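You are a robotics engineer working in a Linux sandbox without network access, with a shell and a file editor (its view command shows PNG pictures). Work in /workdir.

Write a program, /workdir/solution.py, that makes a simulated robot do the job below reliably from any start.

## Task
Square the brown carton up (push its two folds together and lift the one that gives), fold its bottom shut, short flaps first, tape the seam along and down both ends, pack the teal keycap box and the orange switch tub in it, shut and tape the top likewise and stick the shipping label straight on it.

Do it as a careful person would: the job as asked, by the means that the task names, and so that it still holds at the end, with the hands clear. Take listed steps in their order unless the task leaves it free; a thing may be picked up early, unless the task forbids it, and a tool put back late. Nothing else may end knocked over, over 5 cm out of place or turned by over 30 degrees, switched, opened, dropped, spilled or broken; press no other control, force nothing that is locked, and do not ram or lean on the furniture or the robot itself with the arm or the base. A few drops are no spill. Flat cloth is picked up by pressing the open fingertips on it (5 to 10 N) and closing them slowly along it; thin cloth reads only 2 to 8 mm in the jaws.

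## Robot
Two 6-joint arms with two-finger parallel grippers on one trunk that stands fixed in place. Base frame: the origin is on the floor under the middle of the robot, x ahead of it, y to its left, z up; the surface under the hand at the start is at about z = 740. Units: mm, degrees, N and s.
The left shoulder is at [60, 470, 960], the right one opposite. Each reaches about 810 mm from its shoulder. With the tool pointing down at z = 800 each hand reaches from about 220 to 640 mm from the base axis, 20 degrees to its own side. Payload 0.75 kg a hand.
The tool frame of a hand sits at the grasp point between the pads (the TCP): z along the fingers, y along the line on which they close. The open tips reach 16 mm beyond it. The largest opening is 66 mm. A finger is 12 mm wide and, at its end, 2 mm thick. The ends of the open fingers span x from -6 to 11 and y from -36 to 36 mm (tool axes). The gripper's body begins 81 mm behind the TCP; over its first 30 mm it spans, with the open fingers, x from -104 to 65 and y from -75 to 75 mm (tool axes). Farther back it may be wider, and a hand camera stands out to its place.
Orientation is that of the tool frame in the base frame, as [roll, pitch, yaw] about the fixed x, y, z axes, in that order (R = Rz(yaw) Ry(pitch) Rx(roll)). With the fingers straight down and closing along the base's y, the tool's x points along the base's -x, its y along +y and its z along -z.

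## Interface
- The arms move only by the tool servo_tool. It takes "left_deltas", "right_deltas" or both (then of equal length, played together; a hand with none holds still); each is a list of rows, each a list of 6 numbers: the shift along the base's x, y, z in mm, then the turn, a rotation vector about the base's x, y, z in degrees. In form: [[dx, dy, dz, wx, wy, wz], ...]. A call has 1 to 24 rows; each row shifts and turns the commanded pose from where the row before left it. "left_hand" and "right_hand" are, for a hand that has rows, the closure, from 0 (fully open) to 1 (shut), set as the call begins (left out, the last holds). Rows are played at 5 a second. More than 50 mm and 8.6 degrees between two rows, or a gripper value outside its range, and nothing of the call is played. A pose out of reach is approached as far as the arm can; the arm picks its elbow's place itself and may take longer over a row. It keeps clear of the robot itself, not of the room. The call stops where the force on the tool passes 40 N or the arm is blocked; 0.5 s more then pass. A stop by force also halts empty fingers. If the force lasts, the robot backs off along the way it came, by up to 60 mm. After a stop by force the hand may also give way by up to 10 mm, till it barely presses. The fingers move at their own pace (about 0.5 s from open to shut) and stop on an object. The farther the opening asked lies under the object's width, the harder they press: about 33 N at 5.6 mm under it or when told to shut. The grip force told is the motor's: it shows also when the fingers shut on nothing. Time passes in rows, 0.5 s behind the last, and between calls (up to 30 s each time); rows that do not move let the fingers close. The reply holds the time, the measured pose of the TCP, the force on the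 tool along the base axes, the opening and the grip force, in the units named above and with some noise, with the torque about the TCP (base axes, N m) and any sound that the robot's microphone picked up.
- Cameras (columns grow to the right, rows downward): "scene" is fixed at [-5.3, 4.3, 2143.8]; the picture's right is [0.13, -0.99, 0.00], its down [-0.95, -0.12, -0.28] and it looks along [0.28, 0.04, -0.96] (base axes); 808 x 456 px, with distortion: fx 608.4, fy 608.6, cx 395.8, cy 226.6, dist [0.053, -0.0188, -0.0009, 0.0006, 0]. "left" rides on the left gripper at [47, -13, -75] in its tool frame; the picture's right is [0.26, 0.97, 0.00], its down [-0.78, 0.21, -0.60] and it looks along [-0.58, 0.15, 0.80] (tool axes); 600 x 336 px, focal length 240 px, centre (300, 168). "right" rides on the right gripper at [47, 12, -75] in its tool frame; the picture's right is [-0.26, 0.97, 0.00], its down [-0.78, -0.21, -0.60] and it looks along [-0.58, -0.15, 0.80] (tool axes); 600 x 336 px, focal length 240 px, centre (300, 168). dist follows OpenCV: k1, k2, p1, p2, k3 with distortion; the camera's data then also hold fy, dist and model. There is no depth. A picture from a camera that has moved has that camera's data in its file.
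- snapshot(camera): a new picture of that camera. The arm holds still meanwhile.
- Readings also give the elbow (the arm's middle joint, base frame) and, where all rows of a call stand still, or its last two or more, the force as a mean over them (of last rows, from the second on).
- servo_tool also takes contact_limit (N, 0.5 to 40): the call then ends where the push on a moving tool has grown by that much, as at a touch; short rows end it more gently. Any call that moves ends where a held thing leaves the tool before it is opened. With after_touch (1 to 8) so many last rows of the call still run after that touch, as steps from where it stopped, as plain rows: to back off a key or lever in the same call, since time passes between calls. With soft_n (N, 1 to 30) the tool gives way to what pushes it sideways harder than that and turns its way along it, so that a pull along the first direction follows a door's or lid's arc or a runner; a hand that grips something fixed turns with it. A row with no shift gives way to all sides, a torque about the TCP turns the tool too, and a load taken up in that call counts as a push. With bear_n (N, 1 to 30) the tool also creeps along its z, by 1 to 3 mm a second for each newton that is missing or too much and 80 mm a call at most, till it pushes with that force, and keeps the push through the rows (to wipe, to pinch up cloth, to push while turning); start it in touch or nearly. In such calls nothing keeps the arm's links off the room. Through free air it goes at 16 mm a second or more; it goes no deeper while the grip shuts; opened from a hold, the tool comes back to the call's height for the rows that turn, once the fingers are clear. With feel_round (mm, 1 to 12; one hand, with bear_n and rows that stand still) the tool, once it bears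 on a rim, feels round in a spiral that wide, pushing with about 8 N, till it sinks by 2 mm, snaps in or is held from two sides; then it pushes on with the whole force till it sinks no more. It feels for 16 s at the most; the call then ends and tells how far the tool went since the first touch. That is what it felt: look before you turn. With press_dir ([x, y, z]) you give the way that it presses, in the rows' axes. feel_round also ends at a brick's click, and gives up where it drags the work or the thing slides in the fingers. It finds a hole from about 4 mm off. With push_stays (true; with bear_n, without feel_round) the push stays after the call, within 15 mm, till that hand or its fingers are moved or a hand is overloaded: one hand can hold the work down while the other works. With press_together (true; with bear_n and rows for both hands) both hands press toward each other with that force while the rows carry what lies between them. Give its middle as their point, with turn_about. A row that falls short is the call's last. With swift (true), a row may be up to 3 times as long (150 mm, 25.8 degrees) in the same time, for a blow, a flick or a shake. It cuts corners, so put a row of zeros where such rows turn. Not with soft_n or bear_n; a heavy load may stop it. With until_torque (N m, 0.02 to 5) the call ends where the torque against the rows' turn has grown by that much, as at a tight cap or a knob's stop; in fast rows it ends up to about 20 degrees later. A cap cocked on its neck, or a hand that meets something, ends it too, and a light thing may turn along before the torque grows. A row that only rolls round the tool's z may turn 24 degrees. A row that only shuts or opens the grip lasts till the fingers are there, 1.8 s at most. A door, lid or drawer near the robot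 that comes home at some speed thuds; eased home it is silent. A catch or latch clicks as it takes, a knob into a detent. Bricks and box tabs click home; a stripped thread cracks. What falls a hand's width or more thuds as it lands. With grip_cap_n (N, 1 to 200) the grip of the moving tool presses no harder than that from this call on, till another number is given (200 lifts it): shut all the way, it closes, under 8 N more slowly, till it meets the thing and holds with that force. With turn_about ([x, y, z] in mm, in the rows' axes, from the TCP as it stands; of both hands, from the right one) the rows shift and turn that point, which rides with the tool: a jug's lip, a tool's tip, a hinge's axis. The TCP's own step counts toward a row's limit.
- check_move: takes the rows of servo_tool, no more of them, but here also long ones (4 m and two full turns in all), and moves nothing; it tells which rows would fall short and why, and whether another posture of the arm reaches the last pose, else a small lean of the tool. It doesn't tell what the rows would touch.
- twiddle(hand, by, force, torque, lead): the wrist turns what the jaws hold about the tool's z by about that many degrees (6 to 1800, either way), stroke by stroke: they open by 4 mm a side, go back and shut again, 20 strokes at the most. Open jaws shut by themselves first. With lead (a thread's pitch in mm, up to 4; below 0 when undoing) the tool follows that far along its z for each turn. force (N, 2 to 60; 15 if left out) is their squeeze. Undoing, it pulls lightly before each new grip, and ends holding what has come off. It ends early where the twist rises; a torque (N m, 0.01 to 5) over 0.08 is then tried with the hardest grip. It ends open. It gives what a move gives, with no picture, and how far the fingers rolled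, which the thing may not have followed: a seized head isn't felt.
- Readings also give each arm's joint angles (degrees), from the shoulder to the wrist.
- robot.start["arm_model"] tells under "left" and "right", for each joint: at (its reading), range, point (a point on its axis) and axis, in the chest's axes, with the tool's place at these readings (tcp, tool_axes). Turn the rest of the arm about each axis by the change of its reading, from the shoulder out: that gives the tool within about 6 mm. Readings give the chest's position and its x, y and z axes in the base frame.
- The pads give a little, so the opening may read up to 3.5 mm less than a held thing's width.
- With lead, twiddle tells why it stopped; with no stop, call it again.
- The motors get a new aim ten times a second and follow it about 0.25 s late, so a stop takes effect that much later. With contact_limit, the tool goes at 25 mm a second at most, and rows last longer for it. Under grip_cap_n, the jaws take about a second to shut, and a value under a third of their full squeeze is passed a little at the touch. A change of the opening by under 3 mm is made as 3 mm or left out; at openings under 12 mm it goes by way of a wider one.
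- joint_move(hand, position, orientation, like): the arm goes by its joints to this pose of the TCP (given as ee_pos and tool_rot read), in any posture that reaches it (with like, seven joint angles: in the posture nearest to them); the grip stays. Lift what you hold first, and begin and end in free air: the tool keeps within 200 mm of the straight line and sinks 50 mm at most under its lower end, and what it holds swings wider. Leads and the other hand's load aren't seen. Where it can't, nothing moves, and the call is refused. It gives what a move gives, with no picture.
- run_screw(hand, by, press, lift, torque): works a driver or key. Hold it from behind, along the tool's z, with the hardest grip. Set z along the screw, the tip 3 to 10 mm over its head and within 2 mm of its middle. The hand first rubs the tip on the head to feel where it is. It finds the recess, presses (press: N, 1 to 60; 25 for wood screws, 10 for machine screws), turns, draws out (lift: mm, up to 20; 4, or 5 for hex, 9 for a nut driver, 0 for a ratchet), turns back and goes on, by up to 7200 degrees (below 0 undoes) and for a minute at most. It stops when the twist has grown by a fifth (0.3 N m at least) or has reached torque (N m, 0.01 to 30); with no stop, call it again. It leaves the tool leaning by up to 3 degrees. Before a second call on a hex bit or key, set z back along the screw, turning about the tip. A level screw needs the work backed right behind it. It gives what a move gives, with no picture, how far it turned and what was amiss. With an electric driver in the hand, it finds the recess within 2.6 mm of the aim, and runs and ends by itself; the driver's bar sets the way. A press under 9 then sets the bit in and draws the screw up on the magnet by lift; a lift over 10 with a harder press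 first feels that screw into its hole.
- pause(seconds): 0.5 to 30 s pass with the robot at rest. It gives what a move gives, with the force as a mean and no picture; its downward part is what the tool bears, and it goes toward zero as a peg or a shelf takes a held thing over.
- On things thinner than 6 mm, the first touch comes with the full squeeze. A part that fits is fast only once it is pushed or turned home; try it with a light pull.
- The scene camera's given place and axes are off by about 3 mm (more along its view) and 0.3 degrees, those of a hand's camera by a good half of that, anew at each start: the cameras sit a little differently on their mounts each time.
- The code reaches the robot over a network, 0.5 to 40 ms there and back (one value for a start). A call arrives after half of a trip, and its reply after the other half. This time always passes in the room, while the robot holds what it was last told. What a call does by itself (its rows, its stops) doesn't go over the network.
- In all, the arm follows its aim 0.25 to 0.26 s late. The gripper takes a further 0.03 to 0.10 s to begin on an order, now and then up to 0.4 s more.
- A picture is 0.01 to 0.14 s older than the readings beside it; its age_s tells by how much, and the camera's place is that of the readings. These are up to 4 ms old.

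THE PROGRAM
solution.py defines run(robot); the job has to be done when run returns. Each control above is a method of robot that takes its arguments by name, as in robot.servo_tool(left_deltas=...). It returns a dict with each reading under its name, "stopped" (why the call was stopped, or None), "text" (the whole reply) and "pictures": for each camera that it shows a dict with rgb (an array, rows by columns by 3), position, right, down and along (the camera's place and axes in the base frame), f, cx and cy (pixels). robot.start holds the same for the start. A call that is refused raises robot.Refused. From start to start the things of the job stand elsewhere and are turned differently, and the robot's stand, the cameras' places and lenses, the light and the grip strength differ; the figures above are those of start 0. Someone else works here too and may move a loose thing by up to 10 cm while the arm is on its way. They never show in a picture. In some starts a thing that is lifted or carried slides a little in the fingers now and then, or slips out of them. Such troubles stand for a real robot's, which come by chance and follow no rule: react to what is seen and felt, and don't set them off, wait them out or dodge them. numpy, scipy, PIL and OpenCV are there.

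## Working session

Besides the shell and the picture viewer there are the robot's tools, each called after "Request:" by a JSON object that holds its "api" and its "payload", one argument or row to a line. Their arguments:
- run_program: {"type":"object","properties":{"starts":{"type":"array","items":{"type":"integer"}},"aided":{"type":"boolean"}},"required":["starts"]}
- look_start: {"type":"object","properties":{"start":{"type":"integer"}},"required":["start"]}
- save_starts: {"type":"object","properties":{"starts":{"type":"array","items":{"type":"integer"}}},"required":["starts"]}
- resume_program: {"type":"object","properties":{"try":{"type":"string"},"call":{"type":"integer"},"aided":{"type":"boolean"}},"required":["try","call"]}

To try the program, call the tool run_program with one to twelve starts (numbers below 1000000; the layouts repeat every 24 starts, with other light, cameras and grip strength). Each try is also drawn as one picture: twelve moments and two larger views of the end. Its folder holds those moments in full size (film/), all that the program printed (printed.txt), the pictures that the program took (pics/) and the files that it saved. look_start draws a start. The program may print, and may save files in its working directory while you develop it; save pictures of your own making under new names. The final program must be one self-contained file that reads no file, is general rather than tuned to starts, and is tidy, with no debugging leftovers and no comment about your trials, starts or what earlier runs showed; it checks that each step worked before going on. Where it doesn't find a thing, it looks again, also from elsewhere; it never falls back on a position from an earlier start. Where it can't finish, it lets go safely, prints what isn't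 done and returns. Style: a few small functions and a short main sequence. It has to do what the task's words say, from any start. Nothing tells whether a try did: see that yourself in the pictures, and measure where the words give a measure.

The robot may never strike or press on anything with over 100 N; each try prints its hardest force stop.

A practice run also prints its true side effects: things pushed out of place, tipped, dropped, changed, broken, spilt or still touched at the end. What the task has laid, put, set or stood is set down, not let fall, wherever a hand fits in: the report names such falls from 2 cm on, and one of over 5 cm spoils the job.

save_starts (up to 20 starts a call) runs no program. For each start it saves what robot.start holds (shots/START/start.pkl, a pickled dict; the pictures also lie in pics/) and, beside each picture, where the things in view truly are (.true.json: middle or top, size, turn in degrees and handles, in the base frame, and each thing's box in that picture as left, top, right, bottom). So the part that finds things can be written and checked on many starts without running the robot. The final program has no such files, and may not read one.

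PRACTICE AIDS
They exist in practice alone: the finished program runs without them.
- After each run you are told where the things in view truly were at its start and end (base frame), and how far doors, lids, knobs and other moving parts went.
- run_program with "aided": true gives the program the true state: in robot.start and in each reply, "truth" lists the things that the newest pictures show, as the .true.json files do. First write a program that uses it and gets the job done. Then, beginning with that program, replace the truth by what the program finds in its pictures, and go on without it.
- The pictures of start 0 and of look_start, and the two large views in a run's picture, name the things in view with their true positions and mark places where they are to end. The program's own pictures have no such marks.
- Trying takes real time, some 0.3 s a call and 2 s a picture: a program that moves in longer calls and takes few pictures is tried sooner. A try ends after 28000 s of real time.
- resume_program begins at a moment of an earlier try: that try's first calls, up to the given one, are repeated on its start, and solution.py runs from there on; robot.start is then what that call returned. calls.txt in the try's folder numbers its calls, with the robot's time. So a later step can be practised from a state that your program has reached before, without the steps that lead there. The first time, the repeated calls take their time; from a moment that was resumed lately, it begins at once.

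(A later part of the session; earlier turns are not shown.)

```bash
cd /workdir; wc -c s2/*.py; cat mk.sh; cat s2/g_tape.py
```

```text
  4950 s2/a_geom.py
  8782 s2/b_arm.py
  7744 s2/c_plan.py
  8815 s2/d_cam.py
 18903 s2/e_see.py
 35043 s2/f_job.py
 27887 s2/g_tape.py
  1265 s2/h_main.py
 11116 s2/z_dev.py
124505 total
#!/bin/bash
# mk.sh [last step | experiment file] : build a development solution.py
cd /workdir; cat s2/[a-z]_*.py > solution.py
case "$1" in [0-9]*) echo "LAST = $1" >> solution.py;; ?*) cat "$1" >> solution.py;; esac; python3 -c "import solution"


# ---------------------------------------------------------------- taping

def gun_grasp(slant):
    """The left hand on the tape gun's handle. Fingers that lie slantwise across it are not pried apart so easily."""
    return pose((-38, -17, 15), rot_y(-slant) @ aim(-UP, (0, -1, 0))) @ pose((0, 0, -9))


ROLLER, NOSE, SLANT = vec(142, -51, 30), vec(148, 0, 0), 44
FIRST_GRASP, GUN_GRASP = gun_grasp(0), gun_grasp(SLANT)
GUN_SHAPE = ([(35 + 40 * cos(a), 8 + 40 * sin(a), z, 15) for a in range(0, 360, 36) for z in (14, 44)]
             + [(x, -18, 29, 18) for x in (-140, -110, -80)] + [(142, -51, z, 13) for z in (12, 46)])
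RISEN = vec(25, -18, 90, 0, 62, -10)  # a posture with the gun hanging high up
HANDLE_ENDS = {GUN: vec(-128, -18, 29), OVERTURNED: vec(32, 0, 29)}
LOWERING = [(220, 280), (220, 247), (145, 244), (75, 222), (0, 176), (0, 0)]  # ahead of and above the handle's place

NEAR_END, FAR_END = (-1, 1), (1, 56)  # the end walls: which side they are on, and how the gun leans there
LEG = 44  # how far the roller goes down them

# Between the end walls: where the roller is (x, z), how the gun leans, and how hard it presses down.
ONTO_THE_TOP = [(-126, 2, -4, 0), (-126, 26, -4, 0), (-94, 26, -4, 0), (-92, 10, -4, 9)]
ALONG_THE_TOP = [(-75, 9, 0, 12), (-25, 10, 9, 17), (40, 10, 10, 17), (85, 10, 11, 17)]
OFF_THE_TOP = [(100, 10, 22, 13), (112, 12, 42, 3), (133, 4, 56, 0), (133, -19, 56, 0)]


def gun_pose(x, z, lean):
    """The hanging gun in the frame of the carton's top, with its roller at x and z."""
    return tip_at(vec(x, 0, z), aim((0, 1, 0), (-cos(lean), 0, sin(lean))), ROLLER)


WAITING = shifted(gun_pose(-145, 35, -4), (0, 90, 0))
STROKE = np.array([WAITING, *(gun_pose(*at) for at in ((-140, 20, -4), (-125, -50, -14), (40, 12, 8), (130, 0, 66), (130, -50, 66), (150, -50, 35), (155, 30, 10)))])


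def holding_choices(arm):
    """Ways for the open right hand to press both long flaps shut, clear of the gun at the near end.

    The fingers come down well across the seam, so that neither gets in between the flaps, and only then turn."""
    x, tilt, way = combinations((35, 50, 65), (37, 44), (38, 44))
    poses = np.stack([tip_at(vec(x, 0, up), rot_z(np.minimum(way, most)) @ rot_y(180 - tilt))
                      for up, most in ((65, 24), (26, 24), (16, 90), (0, 90), (65, 90))], 1)
    gun = gun_pose(-85, 15, -4)
    return poses[hand_gaps(arm, poses[:, -2:], [block(gun, (-153, -60, 0), (150, 60, 58))] + hand_blocks(gun @ GUN_GRASP, 22), OPEN) > 8]


def holding_margins(rig, tops):
    """The margins of these ways on some tops. The robot stops where the right forearm comes near the hand with the gun."""
    poses = tops[:, None, None] @ holding_choices(rig.right)
    elbow, wrist, _ = chain(-1, joints(-1, poses[:, :, -2:]))
    forearm = apply(inverse(tops)[:, None], np.linspace(elbow, wrist, 8))
    other_hand = [part for at in ((-120, -55, 0), (-120, -15, 0), (-90, 20, -4)) for part in hand_blocks(gun_pose(*at) @ GUN_GRASP, OPEN)]
    return np.minimum(margins(rig, rig.right, poses, opening=OPEN), distances(forearm, other_hand).min((0, 3)) - 66)


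def taping_scores(rig, sites):
    top = rig.carton.top
    needs = [reaching(rig, rig.left, raised(STROKE, top)[None] @ GUN_GRASP, held=in_tool(GUN_GRASP, GUN_SHAPE), opening=22),
             lambda sites: holding_margins(rig, raised(sites, top))]
    return site_scores(sites, needs, crampedness(rig, sites) + remoteness(sites, 395, 30, 46, 6))


def rising_way(rig, place, grasp=GUN_GRASP):
    """Poses in which the left hand lets the gun turn slantwise in its fingers, and then those in which it swings it upright.

    The gun's nose stays on the table until it nearly hangs."""
    shares = np.linspace(0, 1, 7)
    tipped = place @ tip_at(NOSE, rot_y(SLANT * shares), NOSE)
    slanting = tipped @ stepped(FIRST_GRASP, difference(FIRST_GRASP, grasp) * shares[:, None])
    way = -np.sign(joints(1, slanting[0])[5])
    x, y, yaw, tilt = np.linspace((*origin(tipped[-1])[:2], yaw_of(place), SLANT),
                                  (rig.edge / 2 + 290, 415 - 10 * way, 125 * way - 8, 65), 9)[1:].T
    swinging = pose(vec(x, y, TABLE + NOSE[0] * sin(tilt) - 2), rot_z(yaw) @ rot_y(tilt)) @ grasp
    return list(slanting), [*swinging, shifted(swinging[-1], (-40, 0, 200)), forward(1, RISEN)]


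def hold_gun(rig, grasp):
    rig.gun_grasp = grasp
    rig.left.hold(in_tool(grasp, GUN_SHAPE), 4.0, apply(inverse(grasp), (20, 0, 28)), apply(inverse(grasp), ROLLER))


def gun_grip(arm, place):
    """The hand on the lying gun, twisted as little as the wrist allows."""
    twists = np.arange(-14, 15, 2)
    choices = place @ pose(origin(FIRST_GRASP), rot_z(twists) @ FIRST_GRASP[:3, :3])
    return choices[(np.abs(twists) + 99 * (arm.room(arm.joints(choices)) < 6)).argmin()]


def take_gun(rig):
    """Grip the lying gun. Returns how it then lies."""
    arm = rig.left
    grasp, = approach(rig, arm, GUN, lambda place: [gun_grip(arm, place)])
    take_hold(rig, arm, GUN, grasp, 50)
    hold_gun(rig, GUN_GRASP)
    place = rig.places.pop(GUN)
    if not at_home(rig, place, 40):
        rig.gun_home = place
    return grasp @ inverse(FIRST_GRASP)


def raise_gun(rig, place):
    arm = rig.left
    slanting, swinging = rising_way(rig, place)
    rig.follow({arm: slanting}, step=10, grip_cap_n=6)
    rig.move({arm: arm.target}, grip_cap_n=200)
    rig.follow({arm: swinging}, step=20, turn=5, batch=12)
    check_grip(arm, GUN)


def lower_gun(rig):
    arm, way = rig.left, np.concatenate(rising_way(rig, gun_grip(rig.left, rig.gun_home) @ inverse(FIRST_GRASP), rig.gun_grasp))
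    if origin(arm.pose)[1] < 300:
        travel(rig, {arm: way[-1]})
    rig.follow({arm: list(way[norm(origin(way) - origin(arm.pose)).argmin()::-1])}, step=15, turn=4, batch=12, grip_cap_n=200)
    let_go(rig, arm, 50)


def at_home(rig, place, tolerance):
    return rig.gun_home is not None and norm(difference(rig.gun_home, place) * (1, 1, 1, 2, 2, 2)) < tolerance


def seek_gun(rig):
    """Find the gun, and tell which way up it lies."""
    views, rig.places = [], {name: place for name, place in rig.places.items() if name not in HANDLE_ENDS}
    for name, more in itertools.chain(((GUN, more) for more in overviews(rig)), [(OVERTURNED, [])]):
        views += more
        found = find(rig, views, name, (200, -150))
        if found is not None:
            rig.places[name] = found
            return name
    raise Failed("the tape gun is not to be seen")


def dangling_choices(place, name, spin):
    """For some ways to lean the hand: on the end of the lying gun's handle, and above it."""
    lean, tilt = combinations((0, -18, 18, -32, 32), (0, -20, 20, -40, 40))
    on = place @ pose(HANDLE_ENDS[name], rot_x(lean) @ rot_y(180 + tilt) @ rot_z(spin))
    return np.stack([on, raised(on, HOVER)], 1), np.abs(lean) / 3 + np.abs(tilt) / 10


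def lowering_choices(place, spin):
    """Ways to set the dangling gun on its nose, lean it and let it slide down into a place."""
    tilt, back = combinations((0, -20, 20), (0, 50, 100))
    return np.stack([place @ pose(HANDLE_ENDS[GUN] + vec(ahead - back * (up > 0), 0, up), rot_y(180 + tilt) @ rot_z(spin))
                     for ahead, up in LOWERING], 1)


def fetch_gun(rig, name):
    """Lift the stray gun by the end of its handle until it dangles, and lay it down again.

    Where the wrist cannot turn it home at once, it is laid across the table first."""
    arm, middle = rig.left, vec(rig.edge / 2 + 300, origin(rig.gun_home)[1] - 150, TABLE + 30 + LOWERING[0][1])

    def plan(place):
        plans, around = [], rig.carton.blocks() + [block(place, *box) for box in THINGS[name].boxes[1:]]
        for spin, goal in itertools.product((0, 180), (rig.gun_home, *level(*middle[:2], vec(-80, 80)))):
            (picks, strain), lays = dangling_choices(place, name, spin), lowering_choices(goal, spin)
            dangling = pose(middle, place[:3, :3] @ rot_y(180) @ rot_z(spin))
            picks = np.insert(picks, 2, dangling, 1)
            picking, laying = margins(rig, arm, picks, [around] * 2, 50, [name]) - strain, margins(rig, arm, lays, (), 50, [name])
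            score = min(picking.max(), 5) + min(laying.max(), 5) - 20 * (goal is not rig.gun_home)
            plans.append((score, picks[picking.argmax(), 0], dangling, lays[laying.argmax()]))
        return plans[pick_best(arm, np.array([score for score, *_ in plans]))][1:]

    pick, dangling, lay = approach(rig, arm, name, plan)
    take_hold(rig, arm, GUN, pick, 50)
    arm.hold(weight=3.0)
    del rig.places[name]
    rig.follow({arm: [raised(pick, HOVER), dangling]}, step=12, batch=12, grip_cap_n=10)
    rig.move({arm: lay[0]}, by_joints=True, step=15, turn=4)
    rig.follow({arm: list(lay[1:])}, step=10, batch=12)
    let_go(rig, arm, 50)


def put_gun_back(rig):
    """Lay the tape gun back where it was. If it has slipped out of the fingers, fetch it."""
    park(rig, rig.right)
    if len(rig.left.held):
        lower_gun(rig)
    for _ in range(5):
        name = seek_gun(rig)
        if name == GUN and at_home(rig, rig.places[GUN], 35):
            return
        fetch_gun(rig, name)
    raise Failed("the tape gun does not go back to its place")


def fit_gun(hand_pose, views):
    """The hand's pose on the gun, which may have slid and turned in the fingers, and how well that fits the views."""
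    def grasps(p):
        return pose(origin(GUN_GRASP) + p[..., 3:], rot_y(-p[..., 0]) @ rot_x(p[..., 1]) @ rot_z(p[..., 2]) @ GUN_GRASP[:3, :3])

    def model(p):
        return placed(hand_pose @ inverse(grasps(p)), dashed(*GUN_UNDERSIDE)), None

    fits = [fit(views, model, (turn, 0, 0, 0, 0, 0), (12, 5, 4, 12, 8, 12), ((0, 3, 4, 5), range(6))) for turn in (-25, -10, 5)]
    best, quality = max(fits, key=lambda found: found[1])
    return grasps(best), quality


def measure_gun(rig):
    """Where the hand is on the hanging gun, as the other hand's camera shows it."""
    arm, frame = rig.left, rig.carton.frame
    travel(rig, {arm: frame @ WAITING @ GUN_GRASP})
    gun, views = arm.pose @ inverse(GUN_GRASP), []
    for ways in (range(140, 161, 5), range(80, 101, 5)):
        views += views_from(rig, {rig.right: vantage(rig, rig.right, apply(gun, (40, 0, 29)), 270, (55, 65, 75), ways)})[1:]
    grasp, quality = fit_gun(arm.pose, views)
    gun_note(rig, grasp, quality)  # DEV
    if quality < 0.2:
        raise Failed("the tape gun does not show in the hand")
    hold_gun(rig, grasp)


def hold_flaps(rig):
    """Press both long flaps shut with the open right hand."""
    arm, carton = rig.right, rig.carton
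    above, *landing, T, _ = carton.frame @ holding_choices(arm)[pick_best(arm, holding_margins(rig, carton.frame[None])[0])]
    travel(rig, {arm: above}, OPEN)
    rig.move({arm: raised(above, -10)})
    rig.settle(arm)
    rig.follow({arm: [(down, -3 * UP) for down in landing]}, step=6, turn=4)
    rig.move({arm: (T, -24 * UP)}, step=6, grips={arm: 60})
    shut = Carton(carton.frame, carton.top, carton.skew, [90] * 4).sought([View(rig), View(rig, arm), View(rig, rig.left)])
    if not shut or abs(origin(arm.pose)[2] - origin(T)[2]) > 10:
        raise Failed("the long flaps do not press shut")
    lengthwise = apply(inverse(carton.frame), origin(shut.frame))[0]  # the hands hide the ends, so this shows poorly
    carton.frame = shut.frame @ pose((-np.clip(0.8 * lengthwise, -10, 10), 0, 0))
    return T


def press(rig, arm, points, obstacles, force, tilts=(10, 20, 30, 40)):
    """Press on some points in turn with the shut fingertips, and stay on the last."""
    axes = best_axes(rig, arm, lambda axes: [tip_at(point + up * UP, axes) for up in (0, 40) for point in points[::3]],
                     [obstacles] * 2 * len(points[::3]), tilts)
    travel(rig, {arm: tip_at(points[0] + 40 * UP, axes)}, 0)
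    for point in points:
        rig.follow({arm: [raised(arm.target, 15)] * (point is not points[0]) + [tip_at(point + 12 * UP, axes)]})
        rig.move({arm: (tip_at(point, axes), -force * UP)}, step=6)


class Roller:
    """Leads the roller of the gun in the left hand over the carton. Tape only sticks where it presses with some 5 N.

    Pushing on an end wall pries the gun askew in the fingers. Their opening tells how far, and the hand makes up for it."""

    def __init__(self, rig):
        self.rig, self.snug, self.shift = rig, rig.left.opening, 0

    def grasp(self, side):
        pried = side * np.interp(self.rig.left.opening - self.snug, (0.1, 0.5, 1.2, 2.4, 4), (0, 3.5, 6.5, 9, 11))
        return pose(origin(self.rig.gun_grasp), rot_z(pried) @ self.rig.gun_grasp[:3, :3])

    def place(self, side=0):
        return apply(inverse(self.rig.carton.frame) @ self.rig.left.pose @ inverse(self.grasp(side)), ROLLER) - (self.shift, 0, 0)

    def lead(self, x, z, lean, down=0, onward=0, step=6, side=0):
        """Go to a place and push down and along the seam. Returns where the roller has come to."""
        rig = self.rig
        rig.heard = ""
        rig.move({rig.left: pushing(rig.carton.frame, gun_pose(x + self.shift, z, lean) @ self.grasp(side), onward, 0, -down)}, step=step)
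        tape_note(rig, self.grasp(side), (round(x), z, lean, down, float(onward), rig.heard))  # DEV
        return self.place(side)

    def press_wall(self, side, lean, z, push):
        """Roll along an end wall. Returns what was heard."""
        self.lead(side * np.clip(side * self.place(side)[0], 110, 128), z, lean, onward=-side * push, side=side)
        return self.rig.heard

    def catch(self, end, heights):
        """Rub on an end wall, harder and harder, until tape is heard to come off the roll. Returns a push that will do."""
        for _ in range(3):
            before = self.place(end[0])[0]
            if "rip" in self.press_wall(*end, heights[0], 4):
                return 5.5
            if abs(self.place(end[0])[0] - before) < 2:
                break
        for push in (4, 5, 6, 7):
            if any("rip" in self.press_wall(*end, z, push) for z in heights):
                return max(push + 0.5, 5.5)
        raise Failed("the tape does not catch on the carton")


def tape_near_end(roller):
    roller.lead(-140, 20, -4, step=15)
    if roller.lead(-130, -LEG, -4, step=15)[2] > 15 - LEG:
        raise Failed("the tape gun does not get down beside the carton")
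    push = roller.catch(NEAR_END, (-LEG, 18 - LEG))
    for z in (-LEG, -28, -14):
        roller.press_wall(*NEAR_END, z, push)
    roller.shift = np.clip(roller.place(-1)[0] + 119, 0, 12)
    roller.press_wall(*NEAR_END, -2, push)
    if [roller.lead(*station) for station in ONTO_THE_TOP][-1][2] < 5:
        raise Failed("the tape gun does not get onto the carton")


def tape_far_end(roller):
    for station in OFF_THE_TOP:
        roller.lead(*station)
    push = roller.catch(FAR_END, (-19, -31))
    for z in (-38, -4 - LEG):
        roller.press_wall(*FAR_END, z, push)
    for lean in (44, 36, 30, 24):
        if "snap" in roller.press_wall(FAR_END[0], lean, -4 - LEG, 4) and lean < 40:
            break
    roller.lead(150, -LEG, 35, step=10)
    roller.lead(155, 30, 10, step=10)


def run_tape(rig):
    """Lay tape up the near end, along the seam and down the far end, and cut it."""
    (left, right), carton, roller = rig.arms, rig.carton, Roller(rig)
    held = hold_flaps(rig)
    tape_near_end(roller)
    rig.move({right: raised(held, 60)}, step=12)
    park(rig, right)
    for station in ALONG_THE_TOP:
        if abs(roller.lead(*station, onward=1, step=10)[2] - 11) > 11:
            raise Failed("the tape gun runs off the seam")
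    carton.flaps[:] = 90
    press(rig, right, [apply(carton.frame, (-50, -45, 0))], carton.blocks(range(4)) + arm_blocks(left), 20, (20, 30, 40, 45))
    tape_far_end(roller)
    rig.move({right: raised(right.pose, 60)})


def tape_contrast(views, carton):
    """For places up the near end, along the seam and down the far end: how much redder they are than the card beside them."""
    x, z = vec(-109, -109, *range(-90, 91, 20), 109, 109), vec(-27, -14, *[0] * 10, -14, -27)
    points = apply(carton.frame, vec(x[:, None], vec(-10, 10, -58, -48, 48, 58), z[:, None] - 1))
    normals, redder, seen = vec(np.sign(x) * (z < 0), 0, z == 0) @ carton.frame[:3, :3].T, 0, 0
    for view in views:
        facing = np.maximum((unit(origin(view.pose) - points[:, 0]) * normals).sum(1) - 0.25, 0) * view.sample(view.free, points).min(1)
        red, _, blue = np.moveaxis(np.log(view.sample(cv2.blur(view.rgb, (3, 3)), points) + 1.0), -1, 0)
        redder, seen = redder + facing * ((red - blue)[:, :2].min(1) - np.median((red - blue)[:, 2:], 1)), seen + facing
    log('tape', np.int32(100 * redder / (seen + 1e-9)), np.round(seen[[0, 1, 6, -2, -1]], 1))  # DEV
    return redder / (seen + 1e-9)


def check_tape(rig):
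    """Look at both ends, and from further sides if need be: a gleam can hide the tape."""
    frame, contrast = rig.carton.frame, 0
    for ways in ((25, 35, 45), (60, 70), (-10, 0, 10)):
        views = views_from(rig, {arm: vantage(rig, arm, apply(frame, (80 * arm.side, 0, -20)), 350, (45, 55),
                                              yaw_of(frame) + 90 + 90 * arm.side + vec(*ways)) for arm in rig.arms})
        rig.carton = rig.carton.sought(views) or rig.carton
        contrast = np.maximum(contrast, tape_contrast(views, rig.carton))
        if contrast.min() > 0.1:
            return
    raise Failed("the tape does not cover the seam and both ends")


def tape_seam(rig):
    fold_long_flaps(rig)
    bring(rig, slide_shut, taping_scores, range(32, 57, 4))
    park(rig, rig.right)
    place = take_gun(rig)
    try:
        raise_gun(rig, place)
        measure_gun(rig)
        run_tape(rig)
    except Failed:
        withdraw(rig)
        raise
    finally:
        persist(rig, put_gun_back, look=False)
    check_tape(rig)


# ---------------------------------------------------------------- turning the carton over and packing it

TURNS = np.r_[[0] * 4, np.linspace(0, 180, 9), 180, 180]
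TURNING_WAY = pose(vec(0, 0, np.r_[108, 138, 155, 170, [175] * 9, 74, 60]), rot_y(-TURNS))  # frames of the carton's middle


def side_pose(side, gap, spin, tilt):
    """An open hand against a long wall, in a frame in the middle of the carton."""
    return tip_at(vec(0, side * (75 + gap), 0), rot_y(spin) @ aim((0, -side, 0), (1, 0, 0)) @ rot_y(tilt))


def turning_choices(side):
    spin, tilt = combinations(range(0, 360, 15), (-12, 12))
    stations = [(0, 40, 120), (0, 40, 0), *((i, 0, 0) for i in range(0, len(TURNS), 2)), (-1, 40, 0), (-1, 40, 120)]
    return np.stack([raised(TURNING_WAY[i], up) @ side_pose(side, gap, spin, tilt * cos(TURNS[i])) for i, gap, up in stations], 1), spin, tilt


def turning_scores(rig, sites):
    needs = [reaching(rig, arm, turning_choices(arm.side)[0], opening=OPEN) for arm in rig.arms]
    return site_scores(sites, needs, crampedness(rig, sites, 120) + remoteness(sites, 385, 30, 8, 3))


def turn_over(rig):
    """Take the upside-down carton between both hands by its long walls and turn it end over end."""
    if rig.carton.top == UPRIGHT:
        return
    bring(rig, slide_shut, turning_scores, range(-10, 21, 5))
    site, holds = raised(rig.carton.frame, -UPSIDE_DOWN), {}
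    for arm in rig.arms:
        choices, spins, tilts = turning_choices(arm.side)
        best = best_of(rig, arm, site @ choices, (), OPEN)
        holds[arm] = spins[best], tilts[best]

    def both(i, gap=0, push=0, up=0):
        return {arm: pushing(site, raised(TURNING_WAY[i], up) @ side_pose(arm.side, gap, spin, tilt * cos(TURNS[i])), 0, -arm.side * push, 0)
                for arm, (spin, tilt) in holds.items()}

    travel(rig, poses_of(both(0, 40, up=120)), OPEN)
    rig.follow(together([both(0, 35), both(0, 8)]))
    rig.follow(together([both(0), both(0, push=11)]), step=5)
    rig.follow(together([both(i, push=11) for i in range(1, len(TURNS) - 1)]), step=15, turn=6, batch=12)
    rig.follow(together([both(-1, push=11), both(-1, 6, up=2)]), step=5)
    rig.follow(together([both(-1, 40, up=2), both(-1, 40, up=120)]), step=15)
    rig.carton = Carton(site, UPRIGHT)
    observe(rig)


def spread_long_flaps(rig):
    for _ in range(3):
        if rig.carton.flaps[[LEFT, RIGHT]].max() < -25:
            return
        push_flaps(rig, [Spreading(rig, rig.left, LEFT), Spreading(rig, rig.right, RIGHT)])
        observe(rig)
    raise Failed("the long flaps do not stay spread")


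def pack(rig, name):
    floor = raised(rig.carton.frame, 10 - UPRIGHT)
    if name == KEYCAPS:
        y, goals = -24, [pose((x, 0, 3), rot_x(-8) @ rot_z(turn)) for x in (-20, 0, 20) for turn in (0, 180)]
    else:
        y, goals = 38, [pose((x, 0, 0), rot_z(turn)) for x in (-25, 0, 25) for turn in range(0, 360, 15)]
    carry(rig, rig.right, name, floor @ shifted(np.array(goals), (0, y, 0)), 120 * UP - y * floor[:3, 1], spare=10)
    views = observe(rig)
    inside = apply(rig.carton.frame, grid((-95, -68), (95, 68), THINGS[name].patches[0][0, 2] + 5 - UPRIGHT, 4))
    log('inside', name, [16 * np.sum(votes(rig, views, [c], inside) > 0.3) for c in ('teal', 'orange')])  # DEV
    if np.sum(votes(rig, views, THINGS[name].colours[:1], inside) > 0.3) < 20:
        raise Failed(f"the {name} does not show in the carton")
    del rig.places[name]


# ---------------------------------------------------------------- the label

PARCEL = block(np.eye(4), (-109, -79, -UPRIGHT), (109, 79, 0))
HELD_END = vec(-36, 0, 0)  # in the label's frame; this end hangs over the feeder's edge
LABEL_OUTLINE = dashed(vec((-25, 50, 50, -25), (-38, -38, 38, 38), 0))
LABEL_GOALS = pose((0, 26, 0), rot_z(vec(0, 180)))  # on one long flap, as the leaflet shows it


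def pinches(tilt):
    """Choices for the right hand on the label's end. Once off the feeder, the label lies as it would with no tilt."""
    return np.array([tip_at(HELD_END + (0, y, 0), rot_z(turn) @ rot_y(tilt) @ aim((1, 0, 0), (0, 0, spin)))
                     for y, turns in ((0, (-20, 0, 20)), (-22, (20, 35, 50))) for turn in turns for spin in (1, -1)])


def peeling_choices(rig):
    """For each pinch and some tilts: the hand before the label, on it and with it."""
    on = np.stack([pinches(tilt) for tilt in (25, 30, 35)], 1)
    before = shifted(on, -38 * unit(on[..., :3, 2] * (1, 1, 0.1)))
    return raised(rig.places[LABEL], 75) @ np.stack([before, on, shifted(on, (-32, 0, 80))], 2)


def laying_pose(hold, pitch, angle, up=0, back=0):
    """The hand that holds the label's end at some pitch while the other end lies in its place."""
    return shifted(tip_at(HELD_END, rot_y(pitch), HELD_END) @ hold, (86 - 86 * cos(angle) - back, 0, 86 * sin(angle) + up))


LAYINGS = list(itertools.product(LABEL_GOALS, (30, 38, 46)))


def laying_margins(rig, tops, holds):
    """For some places of the parcel's top and some holds on the label, the margins of each goal and pitch."""
    choices = np.stack([np.stack([goal @ laying_pose(holds, pitch, *at) for at in ((50, 35), (45,), (28,), (10,), (10, 50, 60))], 1)
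                        for goal, pitch in LAYINGS], 1)
    above = hand_gaps(rig.right, choices, [PARCEL], 14)
    return np.minimum(margins(rig, rig.right, tops[:, None, None, None] @ choices, opening=14), 4 * above)


def peeling_margins(rig, tops):
    choices = peeling_choices(rig)
    beside = hand_gaps(rig.right, inverse(tops)[:, None, None, None] @ choices, [PARCEL], 14)
    return np.minimum(margins(rig, rig.right, choices, opening=14, but=[LABEL]), beside - 6)


def pinch_margins(rig, tops):
    return np.minimum(peeling_margins(rig, tops).max(2), laying_margins(rig, tops, pinches(0)).max(2))


def labelling_scores(rig, sites):
    here = raised(rig.carton.frame, -UPRIGHT)
    return site_scores(sites, [lambda sites: pinch_margins(rig, raised(sites, UPRIGHT))],
                       crampedness(rig, sites) + remoteness(sites, *origin(here)[:2], yaw_of(here), 2))


def take_label(rig):
    """Peel the label off its feeder."""
    arm, at, top = rig.right, origin(raised(rig.places[LABEL], 75)), rig.carton.frame[None]
    locate(rig, LABEL, views_from(rig, {arm: vantage(rig, arm, at, 230, (0, 15, 30))}))
    pinch = pick_best(arm, pinch_margins(rig, top)[0])
    before, pinching, peeled = peeling_choices(rig)[pinch, peeling_margins(rig, top)[0, pinch].argmax()]
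    travel(rig, {arm: raised(before, 40)}, 22)
    rig.move({arm: before})
    rig.settle(arm)
    rig.move({arm: pinching}, step=6)
    rig.settle(arm)
    rig.grip({arm: 0})
    rig.label_hold = pinches(0)[pinch]
    arm.hold(in_tool(rig.label_hold, [(x, 0, -10, 35) for x in (0, 30)]))
    rig.move({arm: peeled}, step=6, batch=4)


def measure_label(rig):
    """Where the hand is on the label, which sags and may have turned in the fingers."""
    (left, right), hold = rig.arms, rig.label_hold
    label = right.pose @ inverse(hold)
    views = views_from(rig, {left: vantage(rig, left, origin(label), 260, (25, 35, 45), range(-150, -89, 15))})

    def slips(p):
        return tip_at(HELD_END + vec(p[..., 0], p[..., 1], 0), rot_y(p[..., 2]) @ rot_x(p[..., 3]) @ rot_z(p[..., 4]), HELD_END)

    fits = [fit(views, lambda p: (placed(label @ slips(p), LABEL_OUTLINE), None), (0, 0, sag, 0, 0), (6, 6, 10, 10, 12), [range(5)])
            for sag in (0, 10, 25)]
    best, quality = max(fits, key=lambda found: found[1])
    log('label in hand', best, round(quality, 2))  # DEV
    if quality < 0.2:
        right.hold()
        raise Failed("the label does not show in the fingers")
    rig.label_hold = inverse(slips(best * (1, 1, 0, 1, 1))) @ hold
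    return best[2]


def lay_label(rig):
    """Lay the label down from its free end, pin it with the other hand and let go."""
    left, right = rig.arms

    def plan():
        return LAYINGS[pick_best(right, laying_margins(rig, rig.carton.frame[None], rig.label_hold[None])[0, 0])]

    def laying(*at):
        return rig.carton.frame @ goal @ laying_pose(rig.label_hold, pitch, *at)

    goal, pitch = plan()
    hover_over_carton(rig, laying(50, 35))
    sag = np.clip(measure_label(rig), 0, 20)
    goal, pitch = plan()
    travel(rig, {right: laying(50, 35)})
    touching = pitch + sag
    rig.move({right: laying(touching, 14)})
    rig.settle(right)
    rig.follow({right: [laying(angle, 0, back) for angle, back in zip(np.linspace(touching, 10, 4), range(4))]}, step=5, batch=4)
    held, away = right.target, [laying(10, 0, 40), laying(10, 50, 60)]
    right.hold()
    press(rig, left, [apply(rig.carton.frame @ goal, (28, 0, 0))], rig.carton.blocks(range(4)) + hand_blocks(held), 8)
    rig.grip({right: 12})
    rig.move({right: away[0]}, step=5)
    rig.move({right: away[1]})
    rig.move({left: raised(left.target, 40)})


def label_on_carton(rig):
    """The label's pose on the carton's top; None if it is not there."""
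    views, at = observe(rig), origin(rig.carton.frame)
    return find(rig, views, LABEL, at[:2] - 80, at[:2] + 80, at[2] - 77)


def rub_label(rig, label):
    spots = [(0, 0), (-38, 0), (-38, 26), (0, 26), (38, 26), (38, 0), (38, -26), (0, -26), (-38, -26)]
    park(rig, rig.right)
    press(rig, rig.left, [apply(label, (x, y, 77)) for x, y in spots], rig.carton.blocks(range(4)), 8)
    rig.move({rig.left: raised(rig.left.target, 60)})


def stick_label(rig):
    if not len(rig.right.held) and label_on_carton(rig) is None:
        bring(rig, slide_shut, labelling_scores, range(0, 49, 8))
        take_label(rig)
    if len(rig.right.held):
        lay_label(rig)
    label = label_on_carton(rig)
    if label is None:
        raise Failed("the label is not on the carton")
    rub_label(rig, label)
    skew = wrap(yaw_of(label) - yaw_of(rig.carton.frame), 180)
    log('label', origin(inverse(rig.carton.frame) @ label).round(), round(skew, 1))  # DEV
    if abs(skew) > 6:
        print("Not done as asked: the label sits askew.")
```

```bash
cd /workdir; cat s2/h_main.py; cat s2/z_dev.py; cat ex/drop.py
```

```text
# ---------------------------------------------------------------- the job

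def clear_table(rig):
    for name in sorted((KEYCAPS, TUB), key=lambda name: origin(rig.places[name])[1]):
        persist(rig, set_aside, name)
    park(rig, rig.right)


def fold_flaps(rig):
    tuck_short_flaps(rig)
    fold_long_flaps(rig)


def fill(rig):
    bring_to_folding(rig)
    spread_long_flaps(rig)
    for name in (KEYCAPS, TUB):
        if name in rig.places:
            pack(rig, name)


STEPS = [(survey, "finding the things"), (clear_table, "making room"), (square_up, "squaring the carton up"),
         (stand_up, "standing it on end"), (fold_flaps, "folding its bottom shut"), (tape_seam, "taping its bottom"),
         (turn_over, "turning it upright"), (fill, "packing it"), (fold_flaps, "folding its top shut"),
         (tape_seam, "taping its top"), (stick_label, "sticking the label on")]


def run(robot):
    rig = Rig(robot)
    for number, (step, _) in enumerate(STEPS):
        try:
            persist(rig, step)
        except Failed as trouble:
            print(f"Stopped because {trouble}. Not done: {', '.join(name for _, name in STEPS[number:])}.")
            break
    with contextlib.suppress(Failed):
        persist(rig, park, look=False)

import pickle, os, glob, inspect, time, traceback
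np.set_printoptions(suppress=True, linewidth=250, precision=1)
START = int(os.getcwd().split('start')[-1]) if 'start' in os.getcwd() else -1
class D: last = {}; said = (); calls = 0; truth = None; known = {}; t = 0; pics = []; gauge = np.eye(4); pairs = []; extra = {}; rows = []
def log(*a):
    with open('log.txt', 'a') as f: print(*a, file=f)
SKIP = ('let_spring', 'pick_best', 'site_scores', 'better_site', 'vantage', 'approach', 'ask', 'play', 'follow', 'move', 'grip', 'wait', 'settle', 'travel', 'best_of', 'best_poses', 'best_axes', 'views_from', 'persist', '__init__', 'lead', 'plan', 'jump', 'g', 'push_along')
def where():
    f = inspect.currentframe().f_back.f_back
    while f.f_back and (f.f_code.co_name in SKIP or f.f_code.co_name.startswith('<')): f = f.f_back
    return '%s:%d' % (f.f_code.co_name, f.f_lineno)
def tstate():
    T = {t['name']: t for t in D.truth or []}
    c = T.get('brown carton'); c = 'C%d,%d,%d ' % (*c['centre'][:2], c['yaw']) if c else ''
    return c + ' '.join(''.join(w[0] for w in n.split()[2:]) + '=%d' % t['now'] for n, t in sorted(T.items()) if 'now' in t and abs(t['now']) > 3)
def note(rig, r, args):
    arms = [a for a in rig.arms if a.name + '_deltas' in args or args.get('hand') == a.name]
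    s = ' #%d %s ' % (D.calls, where())
    for a in arms: s += '%s%s e%s F%s w%.1f ' % (a.name[0], np.int32(origin(a.pose)), np.int32(np.rint(difference(a.target, a.pose)[:3])), np.int32(r[a.name + '_ft_force']), a.opening); D.grip = max(getattr(D, 'grip', 0), r[a.name + '_gripper_force'])
    for t in D.truth or []:
        if rig.left.weight and t['name'] == 'blue tape gun': s += 'slip%s ' % np.int32(np.rint(true_slip(rig, t)[0]))
    for t in D.truth or []:
        n = t['name']
        if 'centre' in t and n.split()[-1] in ('box', 'tub', 'gun', 'carton', 'feeder', 'wall'):
            if n in D.last and norm(np.subtract(t['centre'], D.last[n][0])) > 30 and abs(t['centre'][2] - D.last[n][0][2]) < 3 and not any(len(a.held) for a in rig.arms if norm(origin(a.pose) - t['centre']) < 120) and where().split(':')[0] not in ('slide_shut', 'drag') and where().split(':')[0] not in ('slide_flat', 'swivel', 'stand_up', 'take_between', 'push_folds') and n not in D.said:
                log('MOVED', n, D.last[n], t['centre'], '#%d' % D.calls, where(), [np.int32(origin(a.pose) - D.last[n][0]) for a in rig.arms]) if D.calls - D.last[n][1] < 4 and (not n.endswith('wall') or n.split()[-2] == 'back') else 0
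            D.last[n] = t['centre'], D.calls
    extra = [l for l in r['text'].split('\n') if not l.startswith(('left', 'right', 'chest', 't:', 'truth', 'stops so far', 'stopped in row'))]
    log(s, ('STOP ' + r['stopped'][:120]) if r['stopped'] else '', extra or '', tstate())
def keep(rig, v):
    D.pics.append(dict(cam=v.name, rgb=cv2.imencode('.jpg', v.rgb, [cv2.IMWRITE_JPEG_QUALITY, 97, cv2.IMWRITE_JPEG_SAMPLING_FACTOR, cv2.IMWRITE_JPEG_SAMPLING_FACTOR_444])[1], pose=v.pose, focal=v.focal, centre=v.centre, dist=v.dist, where=where(),
        q={a.name: a.q + a.offsets for a in rig.arms}, opening={a.name: a.opening for a in rig.arms}, truth=D.truth, call=D.calls, gauge=D.gauge, carton=rig.carton and (rig.carton.top, rig.carton.state()), view=v if len(D.pics) < 19 else None))
    log(' #%d PIC %d %s' % (D.calls, len(D.pics) - 1, v.name))
def plan_note(arm, scores): log(' ' * int(scores.max() > 3) + 'plan', where(), arm.name[0], round(scores.max()))
def route_note(arm, way, margin):
    if margin < 0 or len(way) > 1: log(' ' * int(margin >= 0) + 'route', where(), arm.name[0], len(way), round(margin))
def site_note(sites, score, needs):
    i = score.argmax(); log('site', where(), origin(sites[i])[:2], round(yaw_of(sites[i])), 'margins', [round(n(sites[i:i + 1]).max()) for n in needs], 'score', round(score[i]), 'here', round(score[0]))
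def trouble_note(step, trouble): log('TROUBLE', step.__name__, str(trouble)[:95], '#%d' % D.calls, [(f.name, f.lineno) for f in traceback.extract_tb(trouble.__traceback__) if f.name not in SKIP][-2:])
def true_place(T, name):
    if name == FLAT: t = T['brown carton inside']; return level(*t['top'][:2], t['yaw']) @ pose((75, 40, 0))
    t = T[{KEYCAPS: 'teal keycap box', TUB: 'orange switch tub', GUN: 'blue tape gun', LABEL: 'shipping label'}[name]]
    return level(*t['centre'][:2], t['yaw'] + 90 * (name == LABEL))
def find_note(rig, name, match, guess, found, quality):
    s = 'find %s m%.2f q%.2f %s %d' % (name, match, quality, np.int32(origin(found)[:2]), yaw_of(found))
    try:
        T = true_place(D.known, name); E = inverse(D.gauge @ T) @ found
        s += ' err %s %.1f' % (origin(E)[:2], 0 if name == TUB else wrap(yaw_of(E), 180 if name == KEYCAPS else 360))
        if len(D.pairs) < 5:
            D.pairs.append((origin(T), origin(found)))
            if len(D.pairs) == 5:
                a, b = np.array(D.pairs).transpose(1, 0, 2)
                p = least_squares(lambda p: (apply(level(*p, 0), a) - b).ravel(), [0, 0, 0], loss='soft_l1', f_scale=2); D.gauge = level(*p.x, 0); s += ' gauge %s res %s' % (p.x, norm(p.fun.reshape(-1, 3)))
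    except KeyError: pass
    log(s)
def true_state(K, guess, gauge):
    """x, y, yaw, skew, flaps of the standing carton; None if it does not stand"""
    c = {}
    for n, t in K.items():
        w = n.split()
        if n == 'brown carton':
            if abs(t['tilt'] - 90) > 12 or abs(t['foot_top_z'][1] - t['foot_top_z'][0] - 95) > 20: return None
            c['front'] = t['centre']
        elif n.endswith('wall'): c[w[2]] = t['centre']
        elif n.endswith('flap'): c.setdefault(w[2], t['pivot'])
    if len(c) < 3: return None
    c = {n: apply(gauge, p)[:2] for n, p in c.items()}
    for a, b, e, f in (('left', 'right', 'front', 'back'), ('right', 'left', 'front', 'back'), ('front', 'back', 'left', 'right'), ('back', 'front', 'left', 'right')):
        if a not in c: c[a] = c[e] + c[f] - c[b]
    yaw = guess + wrap(bearing(*(c['left'] - c['right'])) - guess, 180); mid = sum(c.values()) / 4
    skew = -wrap(bearing(*(c['front'] - c['back'])) - yaw - 90, 180); frame = level(*mid, yaw); flaps = np.full(4, np.nan)
    for n, t in K.items():
        if n.endswith('flap') and t['pivot'][2] > 825:
            p = apply(inverse(frame), apply(gauge, t['pivot'])); flaps[round(bearing(p[0] / 107, p[1] / 77) / 90) % 4] = t['now']
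    return np.r_[mid, yaw, skew, flaps]
def carton_note(old, c, quality, n):
    s = 'carton #%d P%d q%.2f %s' % (D.calls, len(D.pics) - n, quality, np.int32(np.rint(c.state())))
    t = true_state({t['name']: t for p in D.pics[-n:] for t in p['truth'] or []}, yaw_of(old.frame), D.gauge)
    D.pics[-1]['fit'] = c.state(), quality, t
    good = t is not None and quality > .235 and not (np.abs(t - c.state()) > (4, 4, 2.5, 5, 12, 8, 12, 8)).any()
    log(' ' * int(good and 0) + s, '' if t is None or good else 'true %s' % np.round(t))
    if isinstance(c, LyingCarton):
        K = {t['name']: t for p in D.pics[-3:] for t in p['truth'] or []}
        if 'brown carton back wall' in K: log('lying err', (apply(c.panels(*c.state())[RIGHT], (0, 0, -47)) - apply(D.gauge, K['brown carton back wall']['centre'])).round(), K['brown carton back wall']['now'] - 90)
def true_slip(rig, t):
    c, h = apply(D.gauge, [t['centre'], t['handles'][0]]); T = rig.left.pose
    G = lambda p: shifted(GUN_GRASP, (p[1], 0, p[2])) @ pose((0, 0, 0), rot_y(p[0]))
    r = least_squares(lambda p: np.r_[(apply(T @ inverse(G(p)), [(0, 0, 29), (-93, -17, 29)]) - [c, h]).ravel(), p[1] * .1, p[2] * .1], [0, 0, 0])
    return r.x, G(r.x)
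def gun_note(rig, grasp, quality):
    s = 'gun q%.2f %s' % (quality, difference(GUN_GRASP, grasp))
    if 'blue tape gun' in D.known: x, G = true_slip(rig, D.known['blue tape gun']); s += ' true %s roller err %s' % (x, apply(G @ inverse(grasp), ROLLER) - ROLLER)
    log(s)
def tape_note(rig, grasp, want):
    T = inverse(rig.carton.frame) @ rig.left.pose @ inverse(grasp); s = ''
    for t in D.truth or []:
        if t['name'] == 'blue tape gun':
            c, h = apply(inverse(rig.carton.frame) @ D.gauge, [t['centre'], t['handles'][0]]); u = unit(c - h); v = unit(np.cross((0, 1, 0), u))
            a = bearing(93, 17); x, y = cos(a) * u - sin(a) * v, sin(a) * u + cos(a) * v; s = 'T%s%d' % ((c + 142 * x - 51 * y).round(), round(bearing(-x[2], -x[0])))
    log(' roller', want, apply(T, ROLLER).round(), round(bearing(-T[2, 0], -T[0, 0])), s, 'w%.1f' % rig.left.opening)
class Counting:
    def __init__(s, robot): s._r = robot; s.start = robot.start; s.Refused = robot.Refused; D.truth = robot.start.get('truth'); D.known = {t['name']: t for t in D.truth or []}
    def __getattr__(s, name):
        def g(**kw):
            D.calls += 1; r = getattr(s._r, name)(**kw); D.truth = r.get('truth', D.truth); D.t = r.get('t', D.t)
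            D.known.update({t['name']: t for t in r.get('truth', [])})
            return r
        return g
def stage(rig, name, **extra):
    for p in D.pics:
        if p['view']: p['view'].cache.clear()
    rig.wait(); log('== STAGE', name, 'call', D.calls, 't', round(D.t), 'cpu', round(time.process_time()), 'grip', getattr(D, 'grip', 0), 'MB', __import__('resource').getrusage(0).ru_maxrss // 1024)
    r = {k: v for k, v in rig.__dict__.items() if k not in ('robot', 'left', 'right', 'arms', 'carton')}
    pickle.dump(dict(name=name, step=D.step, call=D.calls, rig=r, arms=[a.__dict__ for a in rig.arms], carton=rig.carton and (rig.carton.top, rig.carton.state()), kind=type(rig.carton).__name__, known=D.known, gauge=D.gauge, extra=extra), open('state_%.2f.pkl' % D.t, 'wb'))
def restore(rig, d):
    rig.__dict__.update(d["rig"])
    for a, v in zip(rig.arms, d['arms']): a.__dict__.update(v)
    if d['carton']: top, p = d['carton']; rig.carton = globals()[d.get('kind', 'Carton')](level(*p[:3]), top, p[3], p[4:])
    D.known, D.gauge, D.calls, D.extra, D.pairs, D.step = d['known'], d['gauge'], d['call'], d['extra'], [0] * 5, d['step']
def run(robot):
    robot = Counting(robot); D.step = -1
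    if robot.start['t'] > 0:
        robot.start = {**robot.start, 'pictures': pickle.load(open('/workdir/shots/0/start.pkl', 'rb'))['pictures']}
    rig = Rig(robot)
    if robot.start['t'] > 0:
        f = min(sorted(glob.glob('/workdir/runs/*_start%d/state_*.pkl' % START))[::-1], key=lambda f: round(abs(float(f[:-4].split('_')[-1]) - robot.start['t']), 1))
        log('resumed', f, robot.start['t']); restore(rig, pickle.load(open(f, 'rb')))
    try:
        if 'experiment' in globals(): experiment(rig)
        else:
            for D.step in range(D.step + 1, LAST):
                persist(rig, STEPS[D.step], tries=TRIES); stage(rig, STEPS[D.step].__name__)
    except Failed as e: trouble_note(run, e); View(rig); View(rig, rig.left); View(rig, rig.right)
    except Exception: log('CRASH', traceback.format_exc())
    finally:
        for p in D.pics:
            v = p.pop('view'); p['pose'] = v.pose if v else p['pose']
        pickle.dump(dict(pics=D.pics), open('dump.pkl', 'wb'))
STEPS = [s for s, _ in STEPS] + [park]; LAST = len(STEPS); TRIES = 4
def gun_truth(rig, tag):
    View(rig); View(rig, rig.left)
    k = [v for n, v in D.known.items() if 'gun' in n]
    log('GUN', tag, [(v.get('centre'), v.get('yaw'), v.get('tilt')) for v in k])
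def experiment(rig):
    for D.step in range(D.step + 1, 5):
        persist(rig, STEPS[D.step], tries=TRIES); stage(rig, STEPS[D.step].__name__)
    bring(rig, slide_shut, taping_scores, range(32, 57, 4))
    for k in range(4):
        park(rig, rig.right)
        place = take_gun(rig); raise_gun(rig, place)
        way = np.concatenate(rising_way(rig, place))
        if k == 1: travel(rig, {rig.left: way[-2]})
        if k == 2: rig.follow({rig.left: [way[-2], raised(way[-3], 60)]})
        if k == 3: travel(rig, {rig.left: shifted(rig.carton.frame @ WAITING @ GUN_GRASP, (60, 150, 0))})
        log('drop at', origin(rig.left.pose).round())
        rig.left.hold(); rig.grip({rig.left: 50}); rig.wait(2)
        withdraw(rig); park(rig, rig.left); gun_truth(rig, 'fell')
        stage(rig, 'fell')
        persist(rig, put_gun_back, look=False, tries=2); gun_truth(rig, 'back')
```

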